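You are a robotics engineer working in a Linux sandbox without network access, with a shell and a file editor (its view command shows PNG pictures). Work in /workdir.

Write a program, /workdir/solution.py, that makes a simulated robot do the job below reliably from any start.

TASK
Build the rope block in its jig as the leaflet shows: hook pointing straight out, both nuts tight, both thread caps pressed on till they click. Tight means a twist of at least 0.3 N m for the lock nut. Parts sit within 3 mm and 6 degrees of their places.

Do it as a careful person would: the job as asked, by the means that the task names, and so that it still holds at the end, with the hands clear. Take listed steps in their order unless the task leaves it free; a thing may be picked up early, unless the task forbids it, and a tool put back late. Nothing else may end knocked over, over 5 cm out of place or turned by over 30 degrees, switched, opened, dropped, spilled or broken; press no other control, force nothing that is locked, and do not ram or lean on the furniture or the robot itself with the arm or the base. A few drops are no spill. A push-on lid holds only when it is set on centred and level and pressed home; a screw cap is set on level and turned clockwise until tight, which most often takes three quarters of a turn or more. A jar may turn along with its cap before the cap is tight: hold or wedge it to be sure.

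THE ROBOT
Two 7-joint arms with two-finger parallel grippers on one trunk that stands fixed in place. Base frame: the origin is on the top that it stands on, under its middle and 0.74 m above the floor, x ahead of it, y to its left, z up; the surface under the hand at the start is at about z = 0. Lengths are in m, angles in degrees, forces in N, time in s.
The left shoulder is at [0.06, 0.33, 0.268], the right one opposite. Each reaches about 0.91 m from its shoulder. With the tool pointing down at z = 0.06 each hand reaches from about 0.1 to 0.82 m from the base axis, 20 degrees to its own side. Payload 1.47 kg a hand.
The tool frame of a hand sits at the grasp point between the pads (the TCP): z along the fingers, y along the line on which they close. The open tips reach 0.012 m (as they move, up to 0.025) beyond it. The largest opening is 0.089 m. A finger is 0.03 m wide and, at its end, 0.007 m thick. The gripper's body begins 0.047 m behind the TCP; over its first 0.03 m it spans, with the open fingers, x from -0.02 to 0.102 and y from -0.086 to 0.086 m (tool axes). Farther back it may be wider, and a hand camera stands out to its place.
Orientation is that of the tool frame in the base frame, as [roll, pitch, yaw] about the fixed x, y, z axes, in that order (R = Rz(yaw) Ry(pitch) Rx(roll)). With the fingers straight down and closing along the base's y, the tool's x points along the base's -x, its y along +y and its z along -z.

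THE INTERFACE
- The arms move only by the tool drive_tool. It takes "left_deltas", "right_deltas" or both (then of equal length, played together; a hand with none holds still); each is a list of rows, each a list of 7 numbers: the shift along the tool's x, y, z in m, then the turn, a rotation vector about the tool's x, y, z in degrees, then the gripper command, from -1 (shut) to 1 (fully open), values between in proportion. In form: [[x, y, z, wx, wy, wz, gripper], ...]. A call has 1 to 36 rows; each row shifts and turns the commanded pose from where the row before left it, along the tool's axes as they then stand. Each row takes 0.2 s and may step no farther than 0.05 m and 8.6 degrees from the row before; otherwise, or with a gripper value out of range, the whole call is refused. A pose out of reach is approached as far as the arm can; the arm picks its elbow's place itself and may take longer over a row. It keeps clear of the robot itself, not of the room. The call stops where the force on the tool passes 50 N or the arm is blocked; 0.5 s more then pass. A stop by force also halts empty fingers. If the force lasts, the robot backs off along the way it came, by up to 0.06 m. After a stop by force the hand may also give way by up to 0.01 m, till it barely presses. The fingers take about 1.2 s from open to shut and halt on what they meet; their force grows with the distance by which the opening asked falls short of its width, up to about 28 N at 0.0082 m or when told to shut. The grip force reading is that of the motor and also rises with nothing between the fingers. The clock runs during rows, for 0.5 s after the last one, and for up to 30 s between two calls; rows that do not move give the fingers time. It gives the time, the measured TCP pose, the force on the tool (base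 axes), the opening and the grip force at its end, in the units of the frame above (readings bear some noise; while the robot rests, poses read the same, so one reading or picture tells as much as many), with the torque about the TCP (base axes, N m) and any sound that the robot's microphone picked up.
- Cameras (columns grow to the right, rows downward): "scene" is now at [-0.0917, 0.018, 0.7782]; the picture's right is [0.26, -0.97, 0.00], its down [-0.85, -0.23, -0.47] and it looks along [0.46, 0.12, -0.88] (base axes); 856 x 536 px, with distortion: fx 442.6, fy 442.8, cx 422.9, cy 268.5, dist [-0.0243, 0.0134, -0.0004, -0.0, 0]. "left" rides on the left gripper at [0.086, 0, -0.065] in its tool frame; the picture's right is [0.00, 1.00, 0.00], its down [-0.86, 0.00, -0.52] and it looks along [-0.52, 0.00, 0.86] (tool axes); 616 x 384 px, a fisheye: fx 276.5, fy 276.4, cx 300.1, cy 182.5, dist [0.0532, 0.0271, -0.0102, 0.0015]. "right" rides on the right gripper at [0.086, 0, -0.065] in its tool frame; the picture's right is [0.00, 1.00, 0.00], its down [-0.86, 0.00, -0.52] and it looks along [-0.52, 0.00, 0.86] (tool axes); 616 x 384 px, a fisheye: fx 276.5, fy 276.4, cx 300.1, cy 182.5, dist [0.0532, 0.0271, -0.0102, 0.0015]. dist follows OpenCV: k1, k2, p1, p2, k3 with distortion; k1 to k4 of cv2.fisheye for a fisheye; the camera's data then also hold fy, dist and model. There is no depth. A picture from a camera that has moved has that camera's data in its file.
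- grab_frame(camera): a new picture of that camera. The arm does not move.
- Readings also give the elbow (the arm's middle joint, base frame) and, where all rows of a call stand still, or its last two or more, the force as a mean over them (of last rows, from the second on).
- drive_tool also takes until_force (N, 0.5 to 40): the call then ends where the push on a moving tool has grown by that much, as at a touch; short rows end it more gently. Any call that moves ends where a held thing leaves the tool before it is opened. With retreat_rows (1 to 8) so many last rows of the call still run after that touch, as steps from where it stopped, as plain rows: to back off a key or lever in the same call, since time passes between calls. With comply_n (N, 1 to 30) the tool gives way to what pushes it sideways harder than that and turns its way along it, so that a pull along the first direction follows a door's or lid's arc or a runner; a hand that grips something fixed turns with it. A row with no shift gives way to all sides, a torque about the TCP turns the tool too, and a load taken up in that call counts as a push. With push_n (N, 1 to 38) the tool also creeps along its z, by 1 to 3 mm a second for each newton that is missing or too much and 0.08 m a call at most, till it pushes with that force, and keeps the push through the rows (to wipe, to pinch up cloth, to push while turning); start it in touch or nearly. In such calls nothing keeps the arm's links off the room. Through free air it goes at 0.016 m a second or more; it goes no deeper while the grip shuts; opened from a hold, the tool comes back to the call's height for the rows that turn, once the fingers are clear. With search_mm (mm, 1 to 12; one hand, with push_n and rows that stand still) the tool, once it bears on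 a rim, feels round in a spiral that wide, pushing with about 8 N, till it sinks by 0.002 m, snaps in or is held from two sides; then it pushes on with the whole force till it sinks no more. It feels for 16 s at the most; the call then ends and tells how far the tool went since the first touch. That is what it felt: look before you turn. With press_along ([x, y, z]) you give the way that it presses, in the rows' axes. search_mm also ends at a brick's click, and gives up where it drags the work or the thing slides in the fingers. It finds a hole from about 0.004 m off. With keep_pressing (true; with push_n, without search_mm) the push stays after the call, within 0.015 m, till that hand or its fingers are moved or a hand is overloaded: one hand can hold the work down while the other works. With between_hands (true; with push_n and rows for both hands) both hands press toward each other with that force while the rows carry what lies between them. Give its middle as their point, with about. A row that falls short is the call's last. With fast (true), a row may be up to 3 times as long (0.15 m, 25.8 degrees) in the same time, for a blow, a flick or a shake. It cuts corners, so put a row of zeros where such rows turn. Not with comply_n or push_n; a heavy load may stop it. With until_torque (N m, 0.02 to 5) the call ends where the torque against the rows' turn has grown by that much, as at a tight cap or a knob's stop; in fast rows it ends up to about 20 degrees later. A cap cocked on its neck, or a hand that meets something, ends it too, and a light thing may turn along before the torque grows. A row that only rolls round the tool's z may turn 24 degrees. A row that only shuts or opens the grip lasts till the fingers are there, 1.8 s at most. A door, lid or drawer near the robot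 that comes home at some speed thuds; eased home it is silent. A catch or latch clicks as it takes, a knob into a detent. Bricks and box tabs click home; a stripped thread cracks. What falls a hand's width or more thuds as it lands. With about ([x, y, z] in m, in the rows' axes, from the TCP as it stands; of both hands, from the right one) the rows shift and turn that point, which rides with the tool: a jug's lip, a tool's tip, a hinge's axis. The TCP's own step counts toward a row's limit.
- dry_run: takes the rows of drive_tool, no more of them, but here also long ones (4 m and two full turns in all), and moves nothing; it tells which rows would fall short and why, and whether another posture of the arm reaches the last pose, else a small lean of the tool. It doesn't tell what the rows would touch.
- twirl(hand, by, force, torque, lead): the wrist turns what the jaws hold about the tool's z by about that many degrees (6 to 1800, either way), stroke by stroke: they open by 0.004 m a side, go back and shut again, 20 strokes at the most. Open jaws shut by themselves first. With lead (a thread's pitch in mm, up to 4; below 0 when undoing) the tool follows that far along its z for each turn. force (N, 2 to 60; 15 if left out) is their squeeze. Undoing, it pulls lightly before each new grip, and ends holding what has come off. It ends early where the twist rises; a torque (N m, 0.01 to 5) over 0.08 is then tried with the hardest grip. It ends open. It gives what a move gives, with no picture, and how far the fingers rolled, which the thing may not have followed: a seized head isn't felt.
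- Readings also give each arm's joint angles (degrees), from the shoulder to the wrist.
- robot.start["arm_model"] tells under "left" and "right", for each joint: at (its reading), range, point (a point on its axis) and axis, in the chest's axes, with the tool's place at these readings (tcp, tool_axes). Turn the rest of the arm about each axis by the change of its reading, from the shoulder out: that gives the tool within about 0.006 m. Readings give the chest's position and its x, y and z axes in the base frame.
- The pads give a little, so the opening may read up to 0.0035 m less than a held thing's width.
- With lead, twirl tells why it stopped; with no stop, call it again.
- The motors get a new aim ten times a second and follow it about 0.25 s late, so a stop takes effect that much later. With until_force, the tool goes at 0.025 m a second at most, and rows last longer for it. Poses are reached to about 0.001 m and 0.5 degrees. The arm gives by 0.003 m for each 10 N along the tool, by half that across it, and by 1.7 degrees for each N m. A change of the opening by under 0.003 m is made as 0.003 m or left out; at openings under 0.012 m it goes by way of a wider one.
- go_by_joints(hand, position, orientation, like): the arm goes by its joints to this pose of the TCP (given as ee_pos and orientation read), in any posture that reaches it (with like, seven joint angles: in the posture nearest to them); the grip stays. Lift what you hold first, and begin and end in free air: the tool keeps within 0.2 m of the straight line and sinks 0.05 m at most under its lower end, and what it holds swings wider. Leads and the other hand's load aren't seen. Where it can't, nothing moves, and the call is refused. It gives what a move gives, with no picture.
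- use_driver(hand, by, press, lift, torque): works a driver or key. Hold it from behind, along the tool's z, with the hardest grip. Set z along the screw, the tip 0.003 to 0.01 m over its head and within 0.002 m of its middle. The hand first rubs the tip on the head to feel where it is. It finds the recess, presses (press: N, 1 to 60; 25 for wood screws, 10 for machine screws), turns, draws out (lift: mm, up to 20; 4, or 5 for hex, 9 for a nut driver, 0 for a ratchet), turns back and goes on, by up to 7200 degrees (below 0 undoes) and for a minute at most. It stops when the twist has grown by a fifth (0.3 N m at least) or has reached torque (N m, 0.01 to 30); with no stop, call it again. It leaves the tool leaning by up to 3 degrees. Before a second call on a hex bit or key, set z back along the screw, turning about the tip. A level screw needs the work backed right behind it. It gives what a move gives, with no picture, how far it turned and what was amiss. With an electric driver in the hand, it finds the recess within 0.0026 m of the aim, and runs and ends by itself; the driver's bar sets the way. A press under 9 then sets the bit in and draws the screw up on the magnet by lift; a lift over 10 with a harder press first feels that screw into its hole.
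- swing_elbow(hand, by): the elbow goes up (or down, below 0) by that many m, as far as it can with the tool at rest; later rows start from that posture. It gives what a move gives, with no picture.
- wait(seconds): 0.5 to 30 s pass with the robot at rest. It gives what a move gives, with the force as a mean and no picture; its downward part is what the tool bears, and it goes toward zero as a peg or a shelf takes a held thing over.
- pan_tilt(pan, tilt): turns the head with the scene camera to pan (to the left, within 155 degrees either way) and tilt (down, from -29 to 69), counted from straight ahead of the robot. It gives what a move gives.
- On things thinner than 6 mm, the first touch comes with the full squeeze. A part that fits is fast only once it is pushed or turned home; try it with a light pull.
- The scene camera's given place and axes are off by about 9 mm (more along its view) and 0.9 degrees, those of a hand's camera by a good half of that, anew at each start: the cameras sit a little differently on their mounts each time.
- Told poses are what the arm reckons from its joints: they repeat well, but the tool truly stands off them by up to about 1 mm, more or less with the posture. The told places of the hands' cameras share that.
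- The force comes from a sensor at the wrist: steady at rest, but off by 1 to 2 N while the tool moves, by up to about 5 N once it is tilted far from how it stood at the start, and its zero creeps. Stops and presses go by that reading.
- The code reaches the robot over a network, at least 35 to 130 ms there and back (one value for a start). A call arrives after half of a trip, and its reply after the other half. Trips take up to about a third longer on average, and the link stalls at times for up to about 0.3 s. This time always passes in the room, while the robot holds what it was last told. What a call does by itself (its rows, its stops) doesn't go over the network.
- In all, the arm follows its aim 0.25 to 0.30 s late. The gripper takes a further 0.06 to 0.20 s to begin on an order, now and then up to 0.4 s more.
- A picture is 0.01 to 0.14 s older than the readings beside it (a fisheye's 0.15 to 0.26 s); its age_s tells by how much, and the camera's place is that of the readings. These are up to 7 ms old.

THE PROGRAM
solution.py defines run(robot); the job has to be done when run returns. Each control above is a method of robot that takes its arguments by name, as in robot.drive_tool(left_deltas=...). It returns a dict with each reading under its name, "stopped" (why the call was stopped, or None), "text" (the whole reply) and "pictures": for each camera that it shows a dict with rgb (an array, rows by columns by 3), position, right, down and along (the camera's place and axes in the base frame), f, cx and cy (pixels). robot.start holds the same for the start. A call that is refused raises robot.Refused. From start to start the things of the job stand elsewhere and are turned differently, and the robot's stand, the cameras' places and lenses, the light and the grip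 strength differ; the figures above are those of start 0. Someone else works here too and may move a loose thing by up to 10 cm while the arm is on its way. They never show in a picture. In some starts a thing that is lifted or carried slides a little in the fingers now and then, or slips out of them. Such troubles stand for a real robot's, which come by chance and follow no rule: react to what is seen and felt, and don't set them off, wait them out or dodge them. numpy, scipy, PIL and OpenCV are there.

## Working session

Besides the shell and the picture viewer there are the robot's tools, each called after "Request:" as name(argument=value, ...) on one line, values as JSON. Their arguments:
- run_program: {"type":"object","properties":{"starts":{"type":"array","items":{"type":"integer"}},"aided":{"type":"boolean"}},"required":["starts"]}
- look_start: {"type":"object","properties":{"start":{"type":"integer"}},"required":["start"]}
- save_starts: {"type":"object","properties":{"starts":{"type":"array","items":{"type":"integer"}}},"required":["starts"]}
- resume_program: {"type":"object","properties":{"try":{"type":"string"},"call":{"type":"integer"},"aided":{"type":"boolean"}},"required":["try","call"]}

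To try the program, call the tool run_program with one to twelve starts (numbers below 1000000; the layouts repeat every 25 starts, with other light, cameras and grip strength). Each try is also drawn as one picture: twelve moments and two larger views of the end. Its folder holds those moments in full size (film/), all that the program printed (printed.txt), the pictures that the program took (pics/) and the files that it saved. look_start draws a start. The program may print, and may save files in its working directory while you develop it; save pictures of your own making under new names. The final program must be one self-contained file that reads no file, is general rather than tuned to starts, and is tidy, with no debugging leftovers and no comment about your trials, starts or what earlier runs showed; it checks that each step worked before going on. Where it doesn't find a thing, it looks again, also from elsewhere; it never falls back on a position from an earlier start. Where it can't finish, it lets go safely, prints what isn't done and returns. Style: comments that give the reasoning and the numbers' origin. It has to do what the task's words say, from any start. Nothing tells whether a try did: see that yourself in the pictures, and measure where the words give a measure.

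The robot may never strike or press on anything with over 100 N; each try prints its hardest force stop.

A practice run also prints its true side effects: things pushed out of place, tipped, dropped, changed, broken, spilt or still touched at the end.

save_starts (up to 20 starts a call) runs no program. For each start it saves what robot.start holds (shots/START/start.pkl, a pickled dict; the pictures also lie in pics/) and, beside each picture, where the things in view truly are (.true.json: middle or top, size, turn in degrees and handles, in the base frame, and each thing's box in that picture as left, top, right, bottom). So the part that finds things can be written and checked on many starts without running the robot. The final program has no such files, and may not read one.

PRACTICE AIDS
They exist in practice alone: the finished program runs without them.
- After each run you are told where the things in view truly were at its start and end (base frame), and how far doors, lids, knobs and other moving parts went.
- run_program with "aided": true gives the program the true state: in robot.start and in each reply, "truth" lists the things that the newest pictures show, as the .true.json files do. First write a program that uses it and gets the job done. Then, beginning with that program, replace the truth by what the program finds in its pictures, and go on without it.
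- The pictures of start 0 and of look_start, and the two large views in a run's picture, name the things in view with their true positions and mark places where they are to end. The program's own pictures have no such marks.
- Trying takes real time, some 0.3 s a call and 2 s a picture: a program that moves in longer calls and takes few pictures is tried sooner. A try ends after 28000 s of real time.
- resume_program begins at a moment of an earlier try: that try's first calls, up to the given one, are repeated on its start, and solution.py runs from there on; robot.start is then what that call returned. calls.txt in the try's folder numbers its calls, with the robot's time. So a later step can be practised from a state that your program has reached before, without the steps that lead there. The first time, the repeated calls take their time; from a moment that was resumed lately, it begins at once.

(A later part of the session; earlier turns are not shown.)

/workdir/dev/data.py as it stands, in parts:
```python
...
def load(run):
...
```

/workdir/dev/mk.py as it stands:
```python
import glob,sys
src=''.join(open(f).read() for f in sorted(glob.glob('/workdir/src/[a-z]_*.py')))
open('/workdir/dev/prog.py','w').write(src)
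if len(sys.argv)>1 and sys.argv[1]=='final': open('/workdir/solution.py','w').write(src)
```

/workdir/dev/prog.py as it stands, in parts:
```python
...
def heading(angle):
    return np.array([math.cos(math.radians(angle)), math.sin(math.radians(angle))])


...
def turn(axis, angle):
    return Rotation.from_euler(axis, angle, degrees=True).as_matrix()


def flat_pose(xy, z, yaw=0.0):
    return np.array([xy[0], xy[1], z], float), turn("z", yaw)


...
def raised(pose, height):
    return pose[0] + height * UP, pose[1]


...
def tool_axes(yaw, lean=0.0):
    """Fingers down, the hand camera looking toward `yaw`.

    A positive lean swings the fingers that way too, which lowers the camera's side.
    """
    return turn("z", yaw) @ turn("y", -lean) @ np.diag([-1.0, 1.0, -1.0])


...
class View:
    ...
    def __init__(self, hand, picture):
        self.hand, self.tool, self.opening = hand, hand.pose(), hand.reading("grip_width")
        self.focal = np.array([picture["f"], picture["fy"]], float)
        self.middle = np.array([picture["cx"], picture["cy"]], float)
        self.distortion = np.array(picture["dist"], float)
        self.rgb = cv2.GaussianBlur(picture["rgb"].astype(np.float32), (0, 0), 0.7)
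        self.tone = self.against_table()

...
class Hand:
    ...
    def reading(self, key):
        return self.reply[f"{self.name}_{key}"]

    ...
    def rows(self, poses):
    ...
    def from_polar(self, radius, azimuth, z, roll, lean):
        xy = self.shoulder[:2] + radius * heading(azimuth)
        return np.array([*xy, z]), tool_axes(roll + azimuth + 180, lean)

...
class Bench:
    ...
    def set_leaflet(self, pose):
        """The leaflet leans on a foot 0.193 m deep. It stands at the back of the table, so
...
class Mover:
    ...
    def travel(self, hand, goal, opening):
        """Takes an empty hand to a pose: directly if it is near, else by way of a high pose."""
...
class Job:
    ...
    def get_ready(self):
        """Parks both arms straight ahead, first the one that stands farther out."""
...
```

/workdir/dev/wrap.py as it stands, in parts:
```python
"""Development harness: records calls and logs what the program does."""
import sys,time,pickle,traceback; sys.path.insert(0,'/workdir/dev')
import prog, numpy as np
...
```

Request:
run_program(starts=[1212,1223,1209,1205,1213,1218,1221,1224,1211,1214])

```text
start 1212: the program ran to its end; ended at 1465 s after 728 calls; force stops 0; side effects: none; picture: runs/053_start1212/film.png
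truly, at the start (base frame, m): rope sheave middle [0.402, 0.085, 0.008], turned 127.0 degrees; rope sheave middle [0.139, 0.026, 0.008], turned -48.0 degrees; rope sheave middle [0.254, 0.149, 0.008], turned -151.0 degrees; divider plate middle [0.239, -0.325, 0.016], turned -86.0 degrees; black spacer middle [0.231, 0.072, 0.008], turned -55.0 degrees; divider plate middle [0.34, -0.323, 0.016], turned -90.0 degrees; black spacer middle [0.498, -0.007, 0.008], turned 176.0 degrees; top cheek plate middle [0.433, -0.326, 0.017], turned -94.0 degrees; brass hook bush middle [0.23, 0.241, 0.008], turned 89.0 degrees; lifting hook middle [0.569, 0.187, 0.008], turned -136.0 degrees; lock nut middle [0.198, 0.28, 0.006], turned -145.0 degrees; thread cap middle [0.409, -0.196, 0.008], turned 45.0 degrees; lock nut middle [0.324, -0.192, 0.006], turned -10.0 degrees; thread cap middle [0.503, -0.083, 0.008], turned -66.0 degrees; blue box spanner middle [0.33, -0.45, 0.054], turned 0.0 degrees; pinned cheek plate middle [0.3, -0.046, 0.051], turned -90.0 degrees
truly, at the end (base frame, m): rope sheave middle [0.302, -0.03, 0.02], turned 58.0 degrees; rope sheave middle [0.301, -0.03, 0.06], turned -64.0 degrees; rope sheave middle [0.301, -0.03, 0.04], turned 162.0 degrees; divider plate middle [0.301, -0.045, 0.05], turned -93.0 degrees; black spacer middle [0.3, -0.076, 0.02], turned -114.0 degrees; divider plate middle [0.301, -0.046, 0.03], turned -93.0 degrees; black spacer middle [0.299, -0.076, 0.06], turned -160.0 degrees; top cheek plate middle [0.3, -0.046, 0.071], turned -93.0 degrees; lifting hook middle [0.299, -0.111, 0.04], turned -92.0 degrees; lock nut middle [0.299, -0.076, 0.08], turned 104.0 degrees; thread cap middle [0.301, -0.03, 0.096], turned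 117.0 degrees; lock nut middle [0.301, -0.03, 0.081], turned -175.0 degrees; thread cap middle [0.299, -0.076, 0.096], turned -70.0 degrees; blue box spanner middle [0.33, -0.45, 0.054], turned 0.0 degrees; block leaflet middle [0.662, -0.165, 0.133], turned -87.0 degrees; pinned cheek plate middle [0.3, -0.046, 0.051], turned -93.0 degrees
The rope block is built.

start 1223: the program ran to its end; ended at 1375 s after 657 calls; force stops 0; side effects: none; picture: runs/053_start1223/film.png
truly, at the start (base frame, m): rope sheave middle [0.212, 0.289, 0.008], turned -96.0 degrees; rope sheave middle [0.15, 0.444, 0.008], turned -128.0 degrees; rope sheave middle [0.387, 0.1, 0.008], turned 2.0 degrees; divider plate middle [0.193, -0.273, 0.016], turned -89.0 degrees; black spacer middle [0.158, -0.025, 0.008], turned 152.0 degrees; divider plate middle [0.29, -0.273, 0.016], turned -90.0 degrees; black spacer middle [0.331, 0.015, 0.008], turned 110.0 degrees; top cheek plate middle [0.38, -0.273, 0.017], turned -90.0 degrees; brass hook bush middle [0.295, 0.309, 0.008], turned 139.0 degrees; lifting hook middle [0.333, 0.222, 0.008], turned -1.0 degrees; lock nut middle [0.374, 0.01, 0.006], turned 92.0 degrees; thread cap middle [0.437, 0.205, 0.008], turned 91.0 degrees; lock nut middle [0.391, -0.127, 0.006], turned -9.0 degrees; thread cap middle [0.493, -0.221, 0.008], turned 141.0 degrees; block leaflet middle [0.625, -0.016, 0.133], turned -89.0 degrees; blue box spanner middle [0.28, -0.4, 0.054], turned 0.0 degrees
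truly, at the end (base frame, m): rope sheave middle [0.251, 0.02, 0.04], turned -175.0 degrees; rope sheave middle [0.251, 0.02, 0.06], turned 94.0 degrees; rope sheave middle [0.251, 0.02, 0.02], turned -61.0 degrees; divider plate middle [0.25, 0.005, 0.05], turned -93.0 degrees; black spacer middle [0.249, -0.026, 0.02], turned 153.0 degrees; divider plate middle [0.25, 0.004, 0.03], turned -94.0 degrees; black spacer middle [0.249, -0.026, 0.06], turned 19.0 degrees; top cheek plate middle [0.251, 0.005, 0.071], turned -93.0 degrees; lifting hook middle [0.249, -0.059, 0.04], turned -92.0 degrees; lock nut middle [0.249, -0.026, 0.08], turned 43.0 degrees; thread cap middle [0.251, 0.02, 0.096], turned 27.0 degrees; lock nut middle [0.251, 0.02, 0.081], turned 65.0 degrees; thread cap middle [0.249, -0.026, 0.096], turned 64.0 degrees; blue box spanner middle [0.28, -0.4, 0.054], turned 0.0 degrees
The rope block is built.

start 1209: the program ran to its end; ended at 1371 s after 711 calls; force stops 0; side effects: none; picture: runs/053_start1209/film.png
truly, at the start (base frame, m): rope sheave middle [0.321, 0.04, 0.008], turned 110.0 degrees; rope sheave middle [0.309, -0.068, 0.008], turned -178.0 degrees; rope sheave middle [0.275, 0.19, 0.008], turned -37.0 degrees; divider plate middle [0.726, -0.047, 0.016], turned -2.0 degrees; black spacer middle [0.409, -0.115, 0.008], turned -139.0 degrees; divider plate middle [0.723, 0.04, 0.016], turned 0.0 degrees; black spacer middle [0.191, 0.187, 0.008], turned 12.0 degrees; top cheek plate middle [0.723, 0.13, 0.017], turned 0.0 degrees; brass hook bush middle [0.377, 0.118, 0.008], turned 178.0 degrees; lifting hook middle [0.24, -0.235, 0.008], turned 75.0 degrees; lock nut middle [0.493, -0.189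, 0.006], turned 51.0 degrees; thread cap middle [0.648, -0.039, 0.008], turned 119.0 degrees; lock nut middle [0.531, -0.086, 0.006], turned 114.0 degrees; thread cap middle [0.481, 0.108, 0.008], turned 72.0 degrees; block leaflet middle [0.395, 0.351, 0.133], turned -2.0 degrees; pinned cheek plate middle [0.446, 0.0, 0.051], turned 0.0 degrees
truly, at the end (base frame, m): rope sheave middle [0.431, 0.001, 0.02], turned 152.0 degrees; rope sheave middle [0.431, 0.001, 0.04], turned 134.0 degrees; rope sheave middle [0.431, 0.001, 0.06], turned -40.0 degrees; divider plate middle [0.446, 0.001, 0.03], turned -4.0 degrees; black spacer middle [0.476, -0.001, 0.02], turned -155.0 degrees; divider plate middle [0.447, 0.001, 0.05], turned -3.0 degrees; black spacer middle [0.477, -0.001, 0.06], turned -34.0 degrees; top cheek plate middle [0.447, 0.001, 0.071], turned -3.0 degrees; lifting hook middle [0.511, -0.002, 0.04], turned -3.0 degrees; lock nut middle [0.43, 0.001, 0.081], turned 34.0 degrees; thread cap middle [0.476, -0.001, 0.096], turned 86.0 degrees; lock nut middle [0.476, -0.001, 0.08], turned 13.0 degrees; thread cap middle [0.43, 0.001, 0.096], turned 99.0 degrees; block leaflet middle [0.395, 0.351, 0.133], turned -2.0 degrees
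The rope block is built.

start 1205: the program ran to its end; ended at 4379 s after 2039 calls; force stops 0; side effects: none; picture: runs/053_start1205/film.png
truly, at the start (base frame, m): rope sheave middle [0.151, 0.175, 0.008], turned -92.0 degrees; rope sheave middle [0.359, 0.033, 0.008], turned -61.0 degrees; rope sheave middle [0.063, 0.218, 0.008], turned -89.0 degrees; divider plate middle [0.2, -0.323, 0.016], turned -90.0 degrees; black spacer middle [0.347, -0.111, 0.008], turned -3.0 degrees; divider plate middle [0.29, -0.323, 0.016], turned -90.0 degrees; black spacer middle [0.144, -0.107, 0.008], turned 49.0 degrees; top cheek plate middle [0.38, -0.323, 0.017], turned -90.0 degrees; brass hook bush middle [0.255, 0.346, 0.008], turned -179.0 degrees; lifting hook middle [0.25, 0.11, 0.008], turned 131.0 degrees; lock nut middle [0.088, -0.117, 0.006], turned -116.0 degrees; thread cap middle [0.353, 0.204, 0.008], turned -174.0 degrees; lock nut middle [0.449, -0.11, 0.006], turned 26.0 degrees; thread cap middle [0.165, -0.25, 0.008], turned 95.0 degrees; pinned cheek plate middle [0.25, -0.046, 0.051], turned -90.0 degrees; block leaflet middle [0.62, -0.078, 0.133], turned -91.0 degrees
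truly, at the end (base frame, m): rope sheave middle [0.251, -0.03, 0.04], turned -126.0 degrees; rope sheave middle [0.251, -0.03, 0.02], turned -103.0 degrees; rope sheave middle [0.252, -0.03, 0.06], turned -104.0 degrees; divider plate middle [0.251, -0.046, 0.05], turned -93.0 degrees; black spacer middle [0.249, -0.076, 0.02], turned 63.0 degrees; divider plate middle [0.25, -0.046, 0.03], turned -93.0 degrees; black spacer middle [0.249, -0.076, 0.06], turned 64.0 degrees; top cheek plate middle [0.251, -0.046, 0.071], turned -93.0 degrees; lifting hook middle [0.249, -0.109, 0.04], turned -92.0 degrees; lock nut middle [0.249, -0.076, 0.08], turned -135.0 degrees; thread cap middle [0.251, -0.03, 0.096], turned 123.0 degrees; lock nut middle [0.251, -0.03, 0.081], turned 64.0 degrees; thread cap middle [0.107, -0.245, 0.008], turned 95.0 degrees; blue box spanner middle [0.28, -0.45, 0.054], turned 0.0 degrees; pinned cheek plate middle [0.25, -0.046, 0.051], turned -93.0 degrees; block leaflet middle [0.62, -0.078, 0.133], turned -91.0 degrees
Stopped: the thread cap does not get onto its pin. Not done: thread cap on the hook pin at 88 mm and the 0 steps after it.

start 1213: the program ran to its end; ended at 1364 s after 666 calls; force stops 0; side effects: none; picture: runs/053_start1213/film.png
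truly, at the start (base frame, m): rope sheave middle [0.272, 0.023, 0.008], turned 41.0 degrees; rope sheave middle [0.503, 0.219, 0.008], turned -86.0 degrees; rope sheave middle [0.371, 0.109, 0.008], turned -42.0 degrees; divider plate middle [0.25, -0.373, 0.016], turned -90.0 degrees; black spacer middle [0.238, 0.336, 0.008], turned -138.0 degrees; divider plate middle [0.331, -0.373, 0.016], turned -92.0 degrees; black spacer middle [0.121, 0.053, 0.008], turned -174.0 degrees; top cheek plate middle [0.43, -0.373, 0.017], turned -90.0 degrees; brass hook bush middle [0.506, 0.005, 0.008], turned 31.0 degrees; lifting hook middle [0.425, -0.008, 0.008], turned -71.0 degrees; lock nut middle [0.268, 0.154, 0.006], turned -178.0 degrees; thread cap middle [0.42, -0.15, 0.008], turned -92.0 degrees; lock nut middle [0.327, 0.191, 0.006], turned -63.0 degrees; thread cap middle [0.38, -0.092, 0.008], turned 25.0 degrees; pinned cheek plate middle [0.3, -0.096, 0.051], turned -90.0 degrees; block leaflet middle [0.655, -0.082, 0.133], turned -87.0 degrees
truly, at the end (base frame, m): rope sheave middle [0.301, -0.08, 0.04], turned 53.0 degrees; rope sheave middle [0.301, -0.08, 0.02], turned -166.0 degrees; rope sheave middle [0.301, -0.08, 0.06], turned -106.0 degrees; divider plate middle [0.301, -0.095, 0.05], turned -93.0 degrees; black spacer middle [0.299, -0.126, 0.06], turned 121.0 degrees; divider plate middle [0.3, -0.096, 0.03], turned -93.0 degrees; top cheek plate middle [0.301, -0.096, 0.071], turned -93.0 degrees; lifting hook middle [0.3, -0.161, 0.04], turned -91.0 degrees; lock nut middle [0.299, -0.126, 0.08], turned 104.0 degrees; thread cap middle [0.301, -0.08, 0.096], turned -35.0 degrees; lock nut middle [0.301, -0.08, 0.081], turned -115.0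 degrees; thread cap middle [0.299, -0.126, 0.096], turned 81.0 degrees; blue box spanner middle [0.33, -0.5, 0.054], turned 0.0 degrees; pinned cheek plate middle [0.3, -0.096, 0.051], turned -93.0 degrees
The rope block is built.

start 1218: the program ran to its end; ended at 1360 s after 718 calls; force stops 0; side effects: none; picture: runs/053_start1218/film.png
truly, at the start (base frame, m): rope sheave middle [0.364, 0.013, 0.008], turned -64.0 degrees; rope sheave middle [0.096, -0.087, 0.008], turned 177.0 degrees; rope sheave middle [0.221, 0.329, 0.008], turned -116.0 degrees; divider plate middle [0.2, -0.273, 0.016], turned -90.0 degrees; black spacer middle [0.319, 0.156, 0.008], turned 4.0 degrees; divider plate middle [0.282, -0.274, 0.016], turned -93.0 degrees; black spacer middle [0.352, 0.267, 0.008], turned -23.0 degrees; top cheek plate middle [0.38, -0.273, 0.017], turned -90.0 degrees; brass hook bush middle [0.046, 0.201, 0.008], turned 94.0 degrees; lifting hook middle [0.442, 0.339, 0.008], turned 153.0 degrees; lock nut middle [0.123, 0.121, 0.006], turned -37.0 degrees; thread cap middle [0.44, -0.134, 0.008], turned 51.0 degrees; lock nut middle [0.375, -0.126, 0.006], turned 82.0 degrees; thread cap middle [0.298, -0.143, 0.008], turned -146.0 degrees; block leaflet middle [0.623, -0.014, 0.133], turned -91.0 degrees; pinned cheek plate middle [0.25, 0.004, 0.051], turned -90.0 degrees
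truly, at the end (base frame, m): rope sheave middle [0.252, 0.021, 0.02], turned -114.0 degrees; rope sheave middle [0.251, 0.02, 0.04], turned 174.0 degrees; rope sheave middle [0.251, 0.02, 0.06], turned 147.0 degrees; divider plate middle [0.25, 0.004, 0.05], turned -94.0 degrees; black spacer middle [0.249, -0.026, 0.06], turned -64.0 degrees; divider plate middle [0.25, 0.004, 0.03], turned -93.0 degrees; black spacer middle [0.249, -0.026, 0.02], turned -105.0 degrees; top cheek plate middle [0.251, 0.005, 0.071], turned -93.0 degrees; lifting hook middle [0.249, -0.059, 0.04], turned -92.0 degrees; lock nut middle [0.249, -0.026, 0.08], turned -77.0 degrees; thread cap middle [0.251, 0.02, 0.096], turned 108.0 degrees; lock nut middle [0.251, 0.02, 0.081], turned 125.0 degrees; thread cap middle [0.249, -0.026, 0.096], turned 1.0 degrees; blue box spanner middle [0.28, -0.4, 0.054], turned 0.0 degrees
The rope block is built.

start 1221: the program ran to its end; ended at 1312 s after 696 calls; force stops 0; side effects: none; picture: runs/053_start1221/film.png
truly, at the start (base frame, m): rope sheave middle [0.149, 0.05, 0.008], turned 51.0 degrees; rope sheave middle [0.43, -0.026, 0.008], turned 63.0 degrees; rope sheave middle [0.107, 0.193, 0.008], turned 143.0 degrees; divider plate middle [0.25, -0.323, 0.016], turned -90.0 degrees; black spacer middle [0.319, 0.419, 0.008], turned -10.0 degrees; divider plate middle [0.34, -0.323, 0.016], turned -90.0 degrees; black spacer middle [0.26, 0.278, 0.008], turned 2.0 degrees; top cheek plate middle [0.43, -0.323, 0.017], turned -90.0 degrees; brass hook bush middle [0.168, -0.051, 0.008], turned -139.0 degrees; lifting hook middle [0.326, 0.087, 0.008], turned -159.0 degrees; lock nut middle [0.483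, -0.171, 0.006], turned 32.0 degrees; thread cap middle [0.41, 0.058, 0.008], turned -50.0 degrees; lock nut middle [0.356, -0.399, 0.006], turned -57.0 degrees; thread cap middle [0.267, -0.218, 0.008], turned -56.0 degrees; blue box spanner middle [0.33, -0.45, 0.054], turned 0.0 degrees; block leaflet middle [0.667, -0.134, 0.133], turned -88.0 degrees
truly, at the end (base frame, m): rope sheave middle [0.301, -0.03, 0.02], turned 31.0 degrees; rope sheave middle [0.301, -0.03, 0.04], turned 105.0 degrees; rope sheave middle [0.301, -0.03, 0.06], turned 124.0 degrees; divider plate middle [0.3, -0.045, 0.05], turned -93.0 degrees; black spacer middle [0.298, -0.075, 0.02], turned -112.0 degrees; divider plate middle [0.3, -0.045, 0.03], turned -93.0 degrees; black spacer middle [0.299, -0.075, 0.06], turned -71.0 degrees; top cheek plate middle [0.301, -0.045, 0.071], turned -93.0 degrees; lifting hook middle [0.298, -0.11, 0.04], turned -93.0 degrees; lock nut middle [0.301, -0.03, 0.081], turned 124.0 degrees; thread cap middle [0.301, -0.03, 0.096], turned -99.0 degrees; lock nut middle [0.298, -0.076, 0.08], turned -78.0 degrees; thread cap middle [0.298, -0.075, 0.096], turned 5.0 degrees; blue box spanner middle [0.33, -0.45, 0.054], turned 0.0 degrees; pinned cheek plate middle [0.3, -0.045, 0.051], turned -93.0 degrees; block leaflet middle [0.667, -0.134, 0.133], turned -88.0 degrees
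The rope block is built.

start 1224: the program ran to its end; ended at 1204 s after 624 calls; force stops 0; side effects: none; picture: runs/053_start1224/film.png
truly, at the start (base frame, m): rope sheave middle [0.211, 0.35, 0.008], turned -167.0 degrees; rope sheave middle [0.512, 0.465, 0.008], turned 124.0 degrees; rope sheave middle [0.176, 0.502, 0.008], turned 149.0 degrees; divider plate middle [0.25, -0.173, 0.016], turned -90.0 degrees; black spacer middle [0.425, 0.106, 0.008], turned 75.0 degrees; divider plate middle [0.34, -0.173, 0.016], turned -90.0 degrees; black spacer middle [0.229, 0.198, 0.008], turned 134.0 degrees; top cheek plate middle [0.427, -0.177, 0.017], turned -93.0 degrees; brass hook bush middle [0.308, 0.371, 0.008], turned 163.0 degrees; lifting hook middle [0.395, 0.274, 0.008], turned -64.0 degrees; lock nut middle [0.311, -0.073, 0.006], turned -153.0 degrees; thread cap middle [0.168, 0.033, 0.008], turned 180.0 degrees; lock nut middle [0.353, 0.375, 0.006], turned -166.0 degrees; thread cap middle [0.168, 0.123, 0.008], turned 179.0 degrees; pinned cheek plate middle [0.3, 0.104, 0.051], turned -90.0 degrees; block leaflet middle [0.6, 0.175, 0.133], turned -90.0 degrees
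truly, at the end (base frame, m): rope sheave middle [0.301, 0.12, 0.06], turned 99.0 degrees; rope sheave middle [0.301, 0.121, 0.02], turned 45.0 degrees; rope sheave middle [0.3, 0.121, 0.04], turned -4.0 degrees; divider plate middle [0.3, 0.105, 0.03], turned -93.0 degrees; divider plate middle [0.3, 0.105, 0.05], turned -93.0 degrees; black spacer middle [0.298, 0.075, 0.06], turned 110.0 degrees; top cheek plate middle [0.301, 0.105, 0.071], turned -93.0 degrees; lifting hook middle [0.299, 0.041, 0.04], turned -92.0 degrees; lock nut middle [0.301, 0.121, 0.081], turned -116.0 degrees; thread cap middle [0.301, 0.121, 0.096], turned 161.0 degrees; lock nut middle [0.298, 0.075, 0.08], turned 104.0 degrees; thread cap middle [0.298, 0.075, 0.096], turned 147.0 degrees; blue box spanner middle [0.33, -0.3, 0.054], turned 0.0 degrees; block leaflet middle [0.6, 0.175, 0.133], turned -90.0 degrees; pinned cheek plate middle [0.3, 0.105, 0.051], turned -93.0 degrees
The rope block is built.

start 1211: the program did not end by itself; ended at 139 s after 105 calls; force stops 0; side effects: none; picture: runs/053_start1211/film.png
truly, at the start (base frame, m): rope sheave middle [0.481, 0.269, 0.008], turned 6.0 degrees; rope sheave middle [0.346, 0.249, 0.008], turned -139.0 degrees; rope sheave middle [0.224, 0.311, 0.008], turned -157.0 degrees; divider plate middle [0.2, -0.273, 0.016], turned -90.0 degrees; black spacer middle [0.293, 0.34, 0.008], turned 158.0 degrees; divider plate middle [0.29, -0.273, 0.016], turned -90.0 degrees; black spacer middle [0.356, 0.135, 0.008], turned -23.0 degrees; top cheek plate middle [0.38, -0.273, 0.017], turned -90.0 degrees; brass hook bush middle [0.104, 0.083, 0.008], turned 110.0 degrees; lifting hook middle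 [0.188, 0.161, 0.008], turned -141.0 degrees; lock nut middle [0.327, -0.074, 0.006], turned -90.0 degrees; thread cap middle [0.112, 0.01, 0.008], turned -170.0 degrees; lock nut middle [0.401, 0.058, 0.006], turned 146.0 degrees; thread cap middle [0.458, -0.014, 0.008], turned 19.0 degrees; pinned cheek plate middle [0.25, 0.004, 0.051], turned -90.0 degrees; block leaflet middle [0.616, -0.025, 0.133], turned -92.0 degrees
truly, at the end (base frame, m): rope sheave middle [0.481, 0.269, 0.008], turned 6.0 degrees; rope sheave middle [0.346, 0.249, 0.008], turned -139.0 degrees; rope sheave middle [0.224, 0.311, 0.008], turned -157.0 degrees; divider plate middle [0.2, -0.273, 0.016], turned -90.0 degrees; black spacer middle [0.293, 0.34, 0.008], turned 158.0 degrees; divider plate middle [0.29, -0.273, 0.016], turned -90.0 degrees; black spacer middle [0.356, 0.135, 0.008], turned -23.0 degrees; top cheek plate middle [0.38, -0.273, 0.017], turned -90.0 degrees; brass hook bush middle [0.104, 0.083, 0.008], turned 110.0 degrees; lifting hook middle [0.188, 0.161, 0.008], turned -141.0 degrees; lock nut middle [0.327, -0.074, 0.006], turned -90.0 degrees; thread cap middle [0.112, 0.01, 0.008], turned -170.0 degrees; lock nut middle [0.401, 0.058, 0.006], turned 146.0 degrees; thread cap middle [0.458, -0.014, 0.008], turned 19.0 degrees; pinned cheek plate middle [0.25, 0.004, 0.051], turned -90.0 degrees; block leaflet middle [0.616, -0.025, 0.133], turned -92.0 degrees

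start 1214: the program ran to its end; ended at 1197 s after 631 calls; force stops 0; side effects: none; picture: runs/053_start1214/film.png
truly, at the start (base frame, m): rope sheave middle [0.313, 0.226, 0.008], turned -65.0 degrees; rope sheave middle [0.197, -0.125, 0.008], turned -52.0 degrees; rope sheave middle [0.345, 0.083, 0.008], turned -163.0 degrees; divider plate middle [0.25, -0.323, 0.016], turned -90.0 degrees; black spacer middle [0.305, 0.339, 0.008], turned 80.0 degrees; divider plate middle [0.34, -0.323, 0.016], turned -90.0 degrees; black spacer middle [0.212, 0.017, 0.008], turned 93.0 degrees; top cheek plate middle [0.43, -0.323, 0.017], turned -90.0 degrees; brass hook bush middle [0.432, 0.024, 0.008], turned -4.0 degrees; lifting hook middle [0.503, 0.2, 0.008], turned 149.0 degrees; lock nut middle [0.199, -0.196, 0.006], turned 139.0 degrees; thread cap middle [0.519, 0.043, 0.008], turned -94.0 degrees; lock nut middle [0.425, -0.099, 0.006], turned -67.0 degrees; thread cap middle [0.416, -0.048, 0.008], turned 153.0 degrees; pinned cheek plate middle [0.3, -0.046, 0.051], turned -90.0 degrees; blue box spanner middle [0.33, -0.45, 0.054], turned 0.0 degrees
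truly, at the end (base frame, m): rope sheave middle [0.301, -0.03, 0.06], turned -144.0 degrees; rope sheave middle [0.301, -0.03, 0.04], turned 33.0 degrees; rope sheave middle [0.301, -0.03, 0.02], turned 134.0 degrees; divider plate middle [0.3, -0.045, 0.05], turned -93.0 degrees; divider plate middle [0.3, -0.046, 0.03], turned -93.0 degrees; black spacer middle [0.299, -0.076, 0.06], turned -17.0 degrees; top cheek plate middle [0.3, -0.046, 0.071], turned -93.0 degrees; lifting hook middle [0.299, -0.11, 0.04], turned -92.0 degrees; lock nut middle [0.299, -0.076, 0.08], turned 163.0 degrees; thread cap middle [0.299, -0.076, 0.096], turned -113.0 degrees; lock nut middle [0.301, -0.03, 0.081], turned 5.0 degrees; thread cap middle [0.301, -0.03, 0.096], turned -164.0 degrees; blue box spanner middle [0.33, -0.45, 0.054], turned 0.0 degrees; block leaflet middle [0.656, -0.207, 0.133], turned -90.0 degrees; pinned cheek plate middle [0.3, -0.046, 0.051], turned -93.0 degrees
The rope block is built.
```

```bash
cd /workdir; python3 dev/mk.py final; ls -la runs/053_start1211 runs/053_start1211/pics | head -30; tail -5 runs/053_start1211/calls.txt; cat runs/053_start1211/printed.txt; tail -20 runs/053_start1211/log.txt; for d in runs/053_*; do echo == $d; grep -h '!!' $d/log.txt | cut -c1-170 | head -12; tail -1 $d/log.txt; done; free -m; dmesg 2>/dev/null | tail -5
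```

```text
runs/053_start1211:
total 1636
drwxr-xr-x   4 agent agent    4096 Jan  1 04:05 .
drwxr-xr-x 136 agent agent    4096 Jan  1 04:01 ..
-rw-r--r--   1 agent agent    2077 Jan  1  1970 calls.txt
drwxr-xr-x   2 agent agent    4096 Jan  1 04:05 film
-rw-r--r--   1 agent agent 1650334 Jan  1  1970 film.png
drwxr-xr-x   2 agent agent    4096 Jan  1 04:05 pics
-rw-r--r--   1 agent agent       0 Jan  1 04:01 printed.txt
-rw-r--r--   1 agent agent      91 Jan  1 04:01 solution.py

runs/053_start1211/pics:
total 9144
drwxr-xr-x 2 agent agent   4096 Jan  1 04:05 .
drwxr-xr-x 4 agent agent   4096 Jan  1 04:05 ..
-rw-r--r-- 1 agent agent    273 Jan  1  1970 000_left.json
-rw-r--r-- 1 agent agent 316663 Jan  1  1970 000_left.png
-rw-r--r-- 1 agent agent    272 Jan  1  1970 000_right.json
-rw-r--r-- 1 agent agent 286055 Jan  1  1970 000_right.png
-rw-r--r-- 1 agent agent    275 Jan  1  1970 000_scene.json
-rw-r--r-- 1 agent agent 679315 Jan  1  1970 000_scene.png
-rw-r--r-- 1 agent agent    276 Jan  1  1970 011_left.json
-rw-r--r-- 1 agent agent 324728 Jan  1  1970 011_left.png
-rw-r--r-- 1 agent agent    277 Jan  1  1970 015_left.json
-rw-r--r-- 1 agent agent 325792 Jan  1  1970 015_left.png
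-rw-r--r-- 1 agent agent    275 Jan  1  1970 019_left.json
-rw-r--r-- 1 agent agent 323742 Jan  1  1970 019_left.png
-rw-r--r-- 1 agent agent    273 Jan  1  1970 023_left.json
-rw-r--r-- 1 agent agent 331803 Jan  1  1970 023_left.png
-rw-r--r-- 1 agent agent    277 Jan  1  1970 027_left.json
101 135.7 s grab_frame
102 135.8 s dry_run
103 137.8 s drive_tool
104 138.9 s wait
105 139.0 s grab_frame
== runs/053_start1205
[329 529s] !! divider plate on the main pin at 48 mm: the right arm did not arrive: stopped in row 3 (right hand): the held thing left the tool; the commanded pose is now
[365 579s] !! divider plate on the main pin at 48 mm: the divider plate slipped out of the fingers
[422 668s] !! sheave on the main pin at 52 mm: the left arm cannot reach down there
[429 687s] !! sheave on the main pin at 52 mm: the left arm cannot get there
[693 1344s] !! thread cap on the hook pin at 88 mm: the fingers missed the thread cap, ending 0 mm apart
[747 1455s] !! thread cap on the hook pin at 88 mm: no hand can get at a thread cap
[803 1581s] !! thread cap on the hook pin at 88 mm: no hand can get at a thread cap
[859 1705s] !! thread cap on the hook pin at 88 mm: no hand can get at a thread cap
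[915 1829s] !! thread cap on the hook pin at 88 mm: no hand can get at a thread cap
[971 1951s] !! thread cap on the hook pin at 88 mm: no hand can get at a thread cap
[1027 2075s] !! thread cap on the hook pin at 88 mm: no hand can get at a thread cap
[1083 2198s] !! thread cap on the hook pin at 88 mm: no hand can get at a thread cap
cpu 1612
== runs/053_start1209
[446 711s] !! sheave on the main pin at 52 mm: the fingers missed the sheave, ending 0 mm apart
[706 1364s] !! The rope block is built.
cpu 66
== runs/053_start1211
== runs/053_start1212
[541 1048s] !! lock nut on the hook pin at 75 mm: the left arm did not arrive: stopped in row 6 (left hand): the held thing left the tool; the commanded pose is now the m
[723 1458s] !! The rope block is built.
cpu 70
== runs/053_start1213
[147 221s] !! sheave on the main pin at 12 mm: the left arm did not arrive: stopped in row 3 (left hand): the held thing left the tool; the commanded pose is now the meas
[508 986s] !! lock nut on the hook pin at 75 mm: the left arm did not arrive: stopped in row 8 (left hand): the held thing left the tool; the commanded pose is now the me
[626 1308s] !! thread cap on the hook pin at 88 mm: the fingers missed the thread cap, ending 0 mm apart
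[661 1357s] !! The rope block is built.
cpu 69
== runs/053_start1214
[152 222s] !! sheave on the main pin at 12 mm: the left arm did not arrive: stopped in row 5 (left hand): the held thing left the tool; the commanded pose is now the meas
[626 1191s] !! The rope block is built.
cpu 59
== runs/053_start1218
[206 315s] !! brass bush on the hook pin at 32 mm: the left arm cannot reach down there
[215 335s] !! brass bush on the hook pin at 32 mm: the left arm cannot get there
[306 480s] !! hook on the hook pin at 32 mm: the left arm did not arrive: stopped in row 3 (left hand): the held thing left the tool; the commanded pose is now the measur
[712 1354s] !! The rope block is built.
cpu 66
== runs/053_start1221
[369 575s] !! sheave on the main pin at 52 mm: the right arm cannot get there
[371 577s] !! sheave on the main pin at 52 mm: the right arm cannot get there
[691 1306s] !! The rope block is built.
cpu 65
== runs/053_start1223
[334 570s] !! divider plate on the main pin at 48 mm: the fingers missed the divider plate, ending 0 mm apart
[652 1368s] !! The rope block is built.
cpu 59
== runs/053_start1224
[619 1197s] !! The rope block is built.
cpu 56
               total        used        free      shared  buff/cache   available
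Mem:            3984         363        3613          13         243        3621
Swap:              0           0           0tail: cannot open 'runs/053_start1211/log.txt' for reading: No such file or directory
grep: runs/053_start1211/log.txt: No such file or directory
tail: cannot open 'runs/053_start1211/log.txt' for reading: No such file or directory
```

View /workdir/runs/053_start1205/film.png

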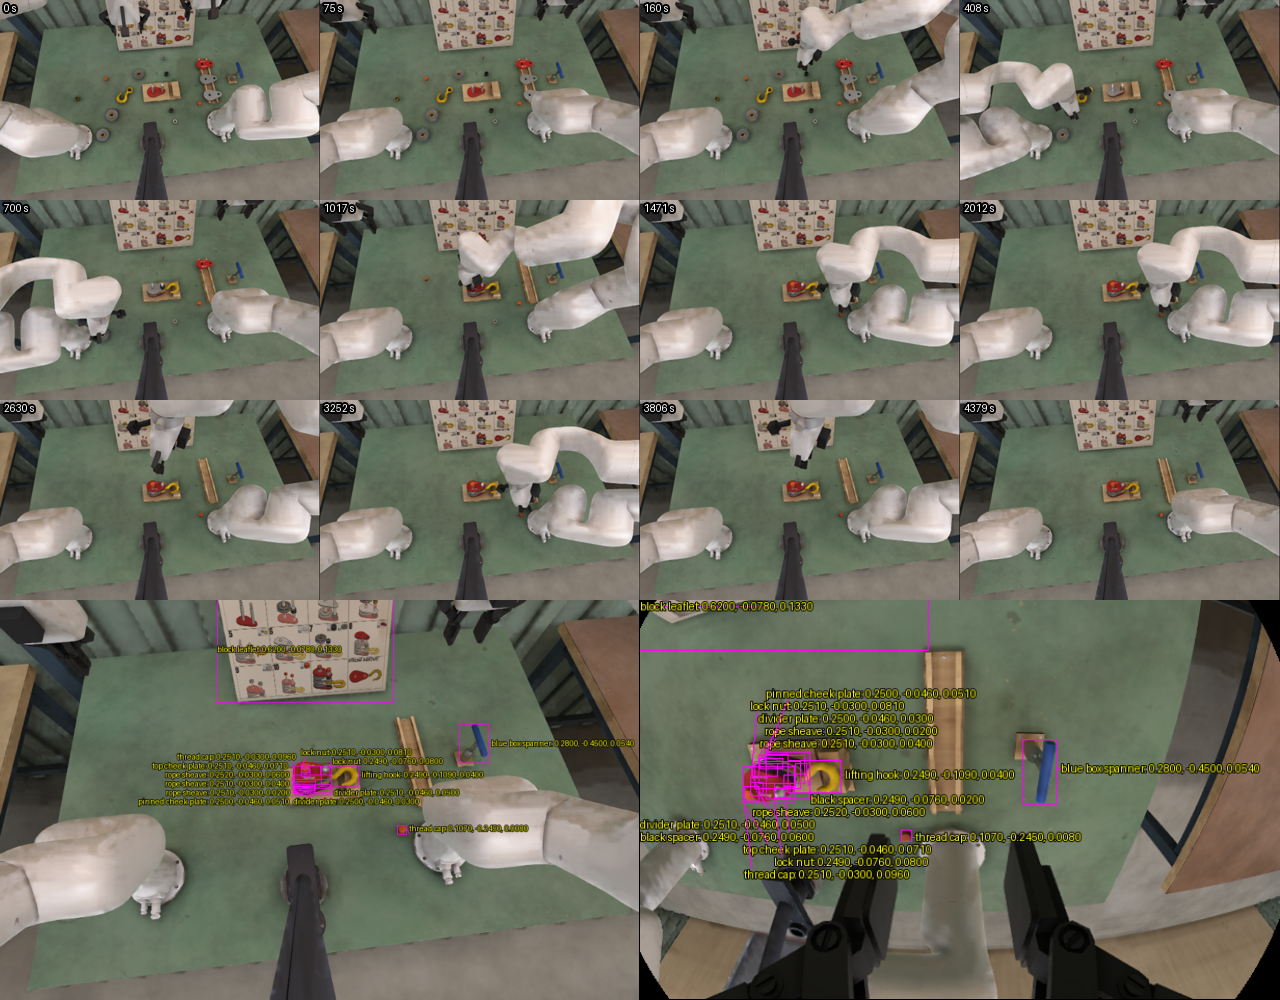

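```bash
cd /workdir; cat > solution.py <<'E'
import sys; sys.path.insert(0,'/workdir/dev')
import pickle
from prog import *
def run(robot):
    s0=pickle.load(open('/workdir/shots/5/start.pkl','rb')); now=robot.start
    class R:
        def __getattr__(s,k): return getattr(robot,k)
    r=R(); r.start=s0; j=Job(r); b=j.bench
    for h in j.hands: h.reply=now; h.aim=h.pose(); h.opening=h.reading('grip_width')
    b.jig=b.plate=flat_pose((0.25,-0.03),0,-90); b.set_leaflet(flat_pose((0.62-0.0965,-0.078),0,-91))
    j.get_ready(); h=j.hands[1]; out=[]
    for az in (20,60,95):
        j.mover.travel(h,h.from_polar(0.14,az,0.16,0,28),0.032)
        for lean,side,roll,z in ((20,0,0,.006),(28,0,0,.0075),(33,0,0,.009),(28,0,25,.0075),(0,30,90,.003),(0,45,90,.003),(0,60,90,.003)):
            h.opening=0.0 if side else 0.032
            def pose(rt):
                ax=tool_axes(az+180+roll,lean)@turn('x',side)
                if side and ax[:2,2]@heading(az)>0: ax=tool_axes(az+180+roll,lean)@turn('x',-side)
                return np.r_[h.shoulder[:2]+rt*heading(az),z]-0.025*ax[:,2],ax
            rs=np.arange(0.16,0.055,-0.004)
            rep=robot.dry_run(right_deltas=h.rows([raised(pose(.16),.1)]+[pose(x) for x in rs]))
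            t=rep if isinstance(rep,str) else rep.get('text',rep)
            print(az,lean,side,roll,str(t)[:330].replace('\n',' | '))
        h.opening=0.032
E
```

```text
(no output)
```

Request:
resume_program(try="053_start1205", call=1)

```text
start 1205: the program crashed; ended at 26 s after 25 calls; force stops 0; side effects: none; picture: runs/054_start1205/film.png
truly, at the start (base frame, m): rope sheave middle [0.151, 0.175, 0.008], turned -92.0 degrees; rope sheave middle [0.359, 0.033, 0.008], turned -61.0 degrees; rope sheave middle [0.063, 0.218, 0.008], turned -89.0 degrees; divider plate middle [0.2, -0.323, 0.016], turned -90.0 degrees; black spacer middle [0.347, -0.111, 0.008], turned -3.0 degrees; divider plate middle [0.29, -0.323, 0.016], turned -90.0 degrees; black spacer middle [0.144, -0.107, 0.008], turned 49.0 degrees; top cheek plate middle [0.38, -0.323, 0.017], turned -90.0 degrees; brass hook bush middle [0.255, 0.346, 0.008], turned -179.0 degrees; lifting hook middle [0.25, 0.11, 0.008], turned 131.0 degrees; lock nut middle [0.088, -0.117, 0.006], turned -116.0 degrees; thread cap middle [0.353, 0.204, 0.008], turned -174.0 degrees; lock nut middle [0.449, -0.11, 0.006], turned 26.0 degrees; thread cap middle [0.165, -0.25, 0.008], turned 95.0 degrees; pinned cheek plate middle [0.25, -0.046, 0.051], turned -90.0 degrees; block leaflet middle [0.62, -0.078, 0.133], turned -91.0 degrees
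truly, at the end (base frame, m): rope sheave middle [0.151, 0.175, 0.008], turned -92.0 degrees; rope sheave middle [0.359, 0.033, 0.008], turned -61.0 degrees; rope sheave middle [0.063, 0.218, 0.008], turned -89.0 degrees; divider plate middle [0.2, -0.323, 0.016], turned -90.0 degrees; black spacer middle [0.347, -0.111, 0.008], turned -3.0 degrees; divider plate middle [0.29, -0.323, 0.016], turned -90.0 degrees; black spacer middle [0.144, -0.107, 0.008], turned 49.0 degrees; top cheek plate middle [0.38, -0.323, 0.017], turned -90.0 degrees; brass hook bush middle [0.255, 0.346, 0.008], turned -179.0 degrees; lifting hook middle [0.25, 0.11, 0.008], turned 131.0 degrees; lock nut middle [0.088, -0.117, 0.006], turned -116.0 degrees; thread cap middle [0.353, 0.204, 0.008], turned -174.0 degrees; lock nut middle [0.449, -0.11, 0.006], turned 26.0 degrees; thread cap middle [0.165, -0.25, 0.008], turned 95.0 degrees; pinned cheek plate middle [0.25, -0.046, 0.051], turned -90.0 degrees; blue box spanner middle [0.28, -0.45, 0.054], turned 0.0 degrees
 meet the robot's body; short by 0.004 m and 0.0 degrees; no clear posture reaches the last pose from here)
20 0 45 90 right hand would fall short: row 19, 20, 21, 22, 23, 24, 25, 26, 27, 28 (row 19: the arm would meet the robot's body; short by 0.004 m and 0.0 degrees; no clear posture reaches the last pose from here)
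20 0 60 90 right hand would fall short: row 20, 21, 22, 23, 24, 25, 26, 27, 28 (row 20: the arm would meet the robot's body; short by 0.004 m and 0.0 degrees; no clear posture reaches the last pose from here)
60 20 0 0 right hand would fall short: row 22, 23, 24, 25, 26, 27, 28 (row 22: the arm would meet the robot's body; short by 0.003 m and 0.0 degrees; no clear posture reaches the last pose from here)
60 28 0 0 right hand would fall short: row 24, 25, 26, 27, 28 (row 24: the arm would meet the robot's body; short by 0.007 m and 0.0 degrees; no clear posture reaches the last pose from here)
60 33 0 0 right hand would fall short: row 23, 24, 25, 26, 27, 28 (row 23: the arm would meet the robot's body; short by 0.004 m and 0.0 degrees; no clear posture reaches the last pose from here)
60 28 0 25 right hand would fall short: row 23, 24, 25, 26, 27, 28 (row 23: the arm would meet the robot's body; short by 0.004 m and 0.0 degrees; no clear posture reaches the last pose from here)
60 0 30 90 right hand would fall short: row 19, 20, 21, 22, 23, 24, 25, 26, 27, 28 (row 19: the arm would meet the robot's body; short by 0.004 m and 0.0 degrees; no clear posture reaches the last pose from here)
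60 0 45 90 right hand would fall short: row 21, 22, 23, 24, 25, 26, 27, 28 (row 21: the arm would meet the robot's body; short by 0.004 m and 0.0 degrees; no clear posture reaches the last pose from here)
60 0 60 90 right hand would fall short: row 22, 23, 24, 25, 26, 27, 28 (row 22: the arm would meet the robot's body; short by 0.004 m and 0.0 degrees; no clear posture reaches the last pose from here)
Traceback (most recent call last):
  File "solution.py", line 13, in run
    j.mover.travel(h,h.from_polar(0.14,az,0.16,0,28),0.032)
    ~~~~~~~~~~~~~~^^^^^^^^^^^^^^^^^^^^^^^^^^^^^^^^^^^^^^^^^
  File "/workdir/dev/prog.py", line 1328, in travel
    raise Trouble(f"the {hand.name} arm has no clear way")
prog.Trouble: the right arm has no clear way
```

```bash
cd /workdir; python3 dev/mk.py final; cut -c1-60 runs/054_start1205/printed.txt | head -14; python3 -c "
for row in (19,20,22,23,24): print(row,'last ok r_tip',round(0.16-0.004*(row-3),3))"
```

```text
20 20 0 0 right hand would fall short: row 21, 22, 23, 24, 2
20 28 0 0 right hand would fall short: row 22, 23, 24, 25, 2
20 33 0 0 right hand would fall short: row 22, 23, 24, 25, 2
20 28 0 25 right hand would fall short: row 20, 21, 22, 23, 
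20 0 30 90 right hand would fall short: row 17, 18, 19, 20, 
20 0 45 90 right hand would fall short: row 19, 20, 21, 22, 
20 0 60 90 right hand would fall short: row 20, 21, 22, 23, 
60 20 0 0 right hand would fall short: row 22, 23, 24, 25, 2
60 28 0 0 right hand would fall short: row 24, 25, 26, 27, 2
60 33 0 0 right hand would fall short: row 23, 24, 25, 26, 2
60 28 0 25 right hand would fall short: row 23, 24, 25, 26, 
60 0 30 90 right hand would fall short: row 19, 20, 21, 22, 
60 0 45 90 right hand would fall short: row 21, 22, 23, 24, 
60 0 60 90 right hand would fall short: row 22, 23, 24, 25, 
19 last ok r_tip 0.096
20 last ok r_tip 0.092
22 last ok r_tip 0.084
23 last ok r_tip 0.08
24 last ok r_tip 0.076
```

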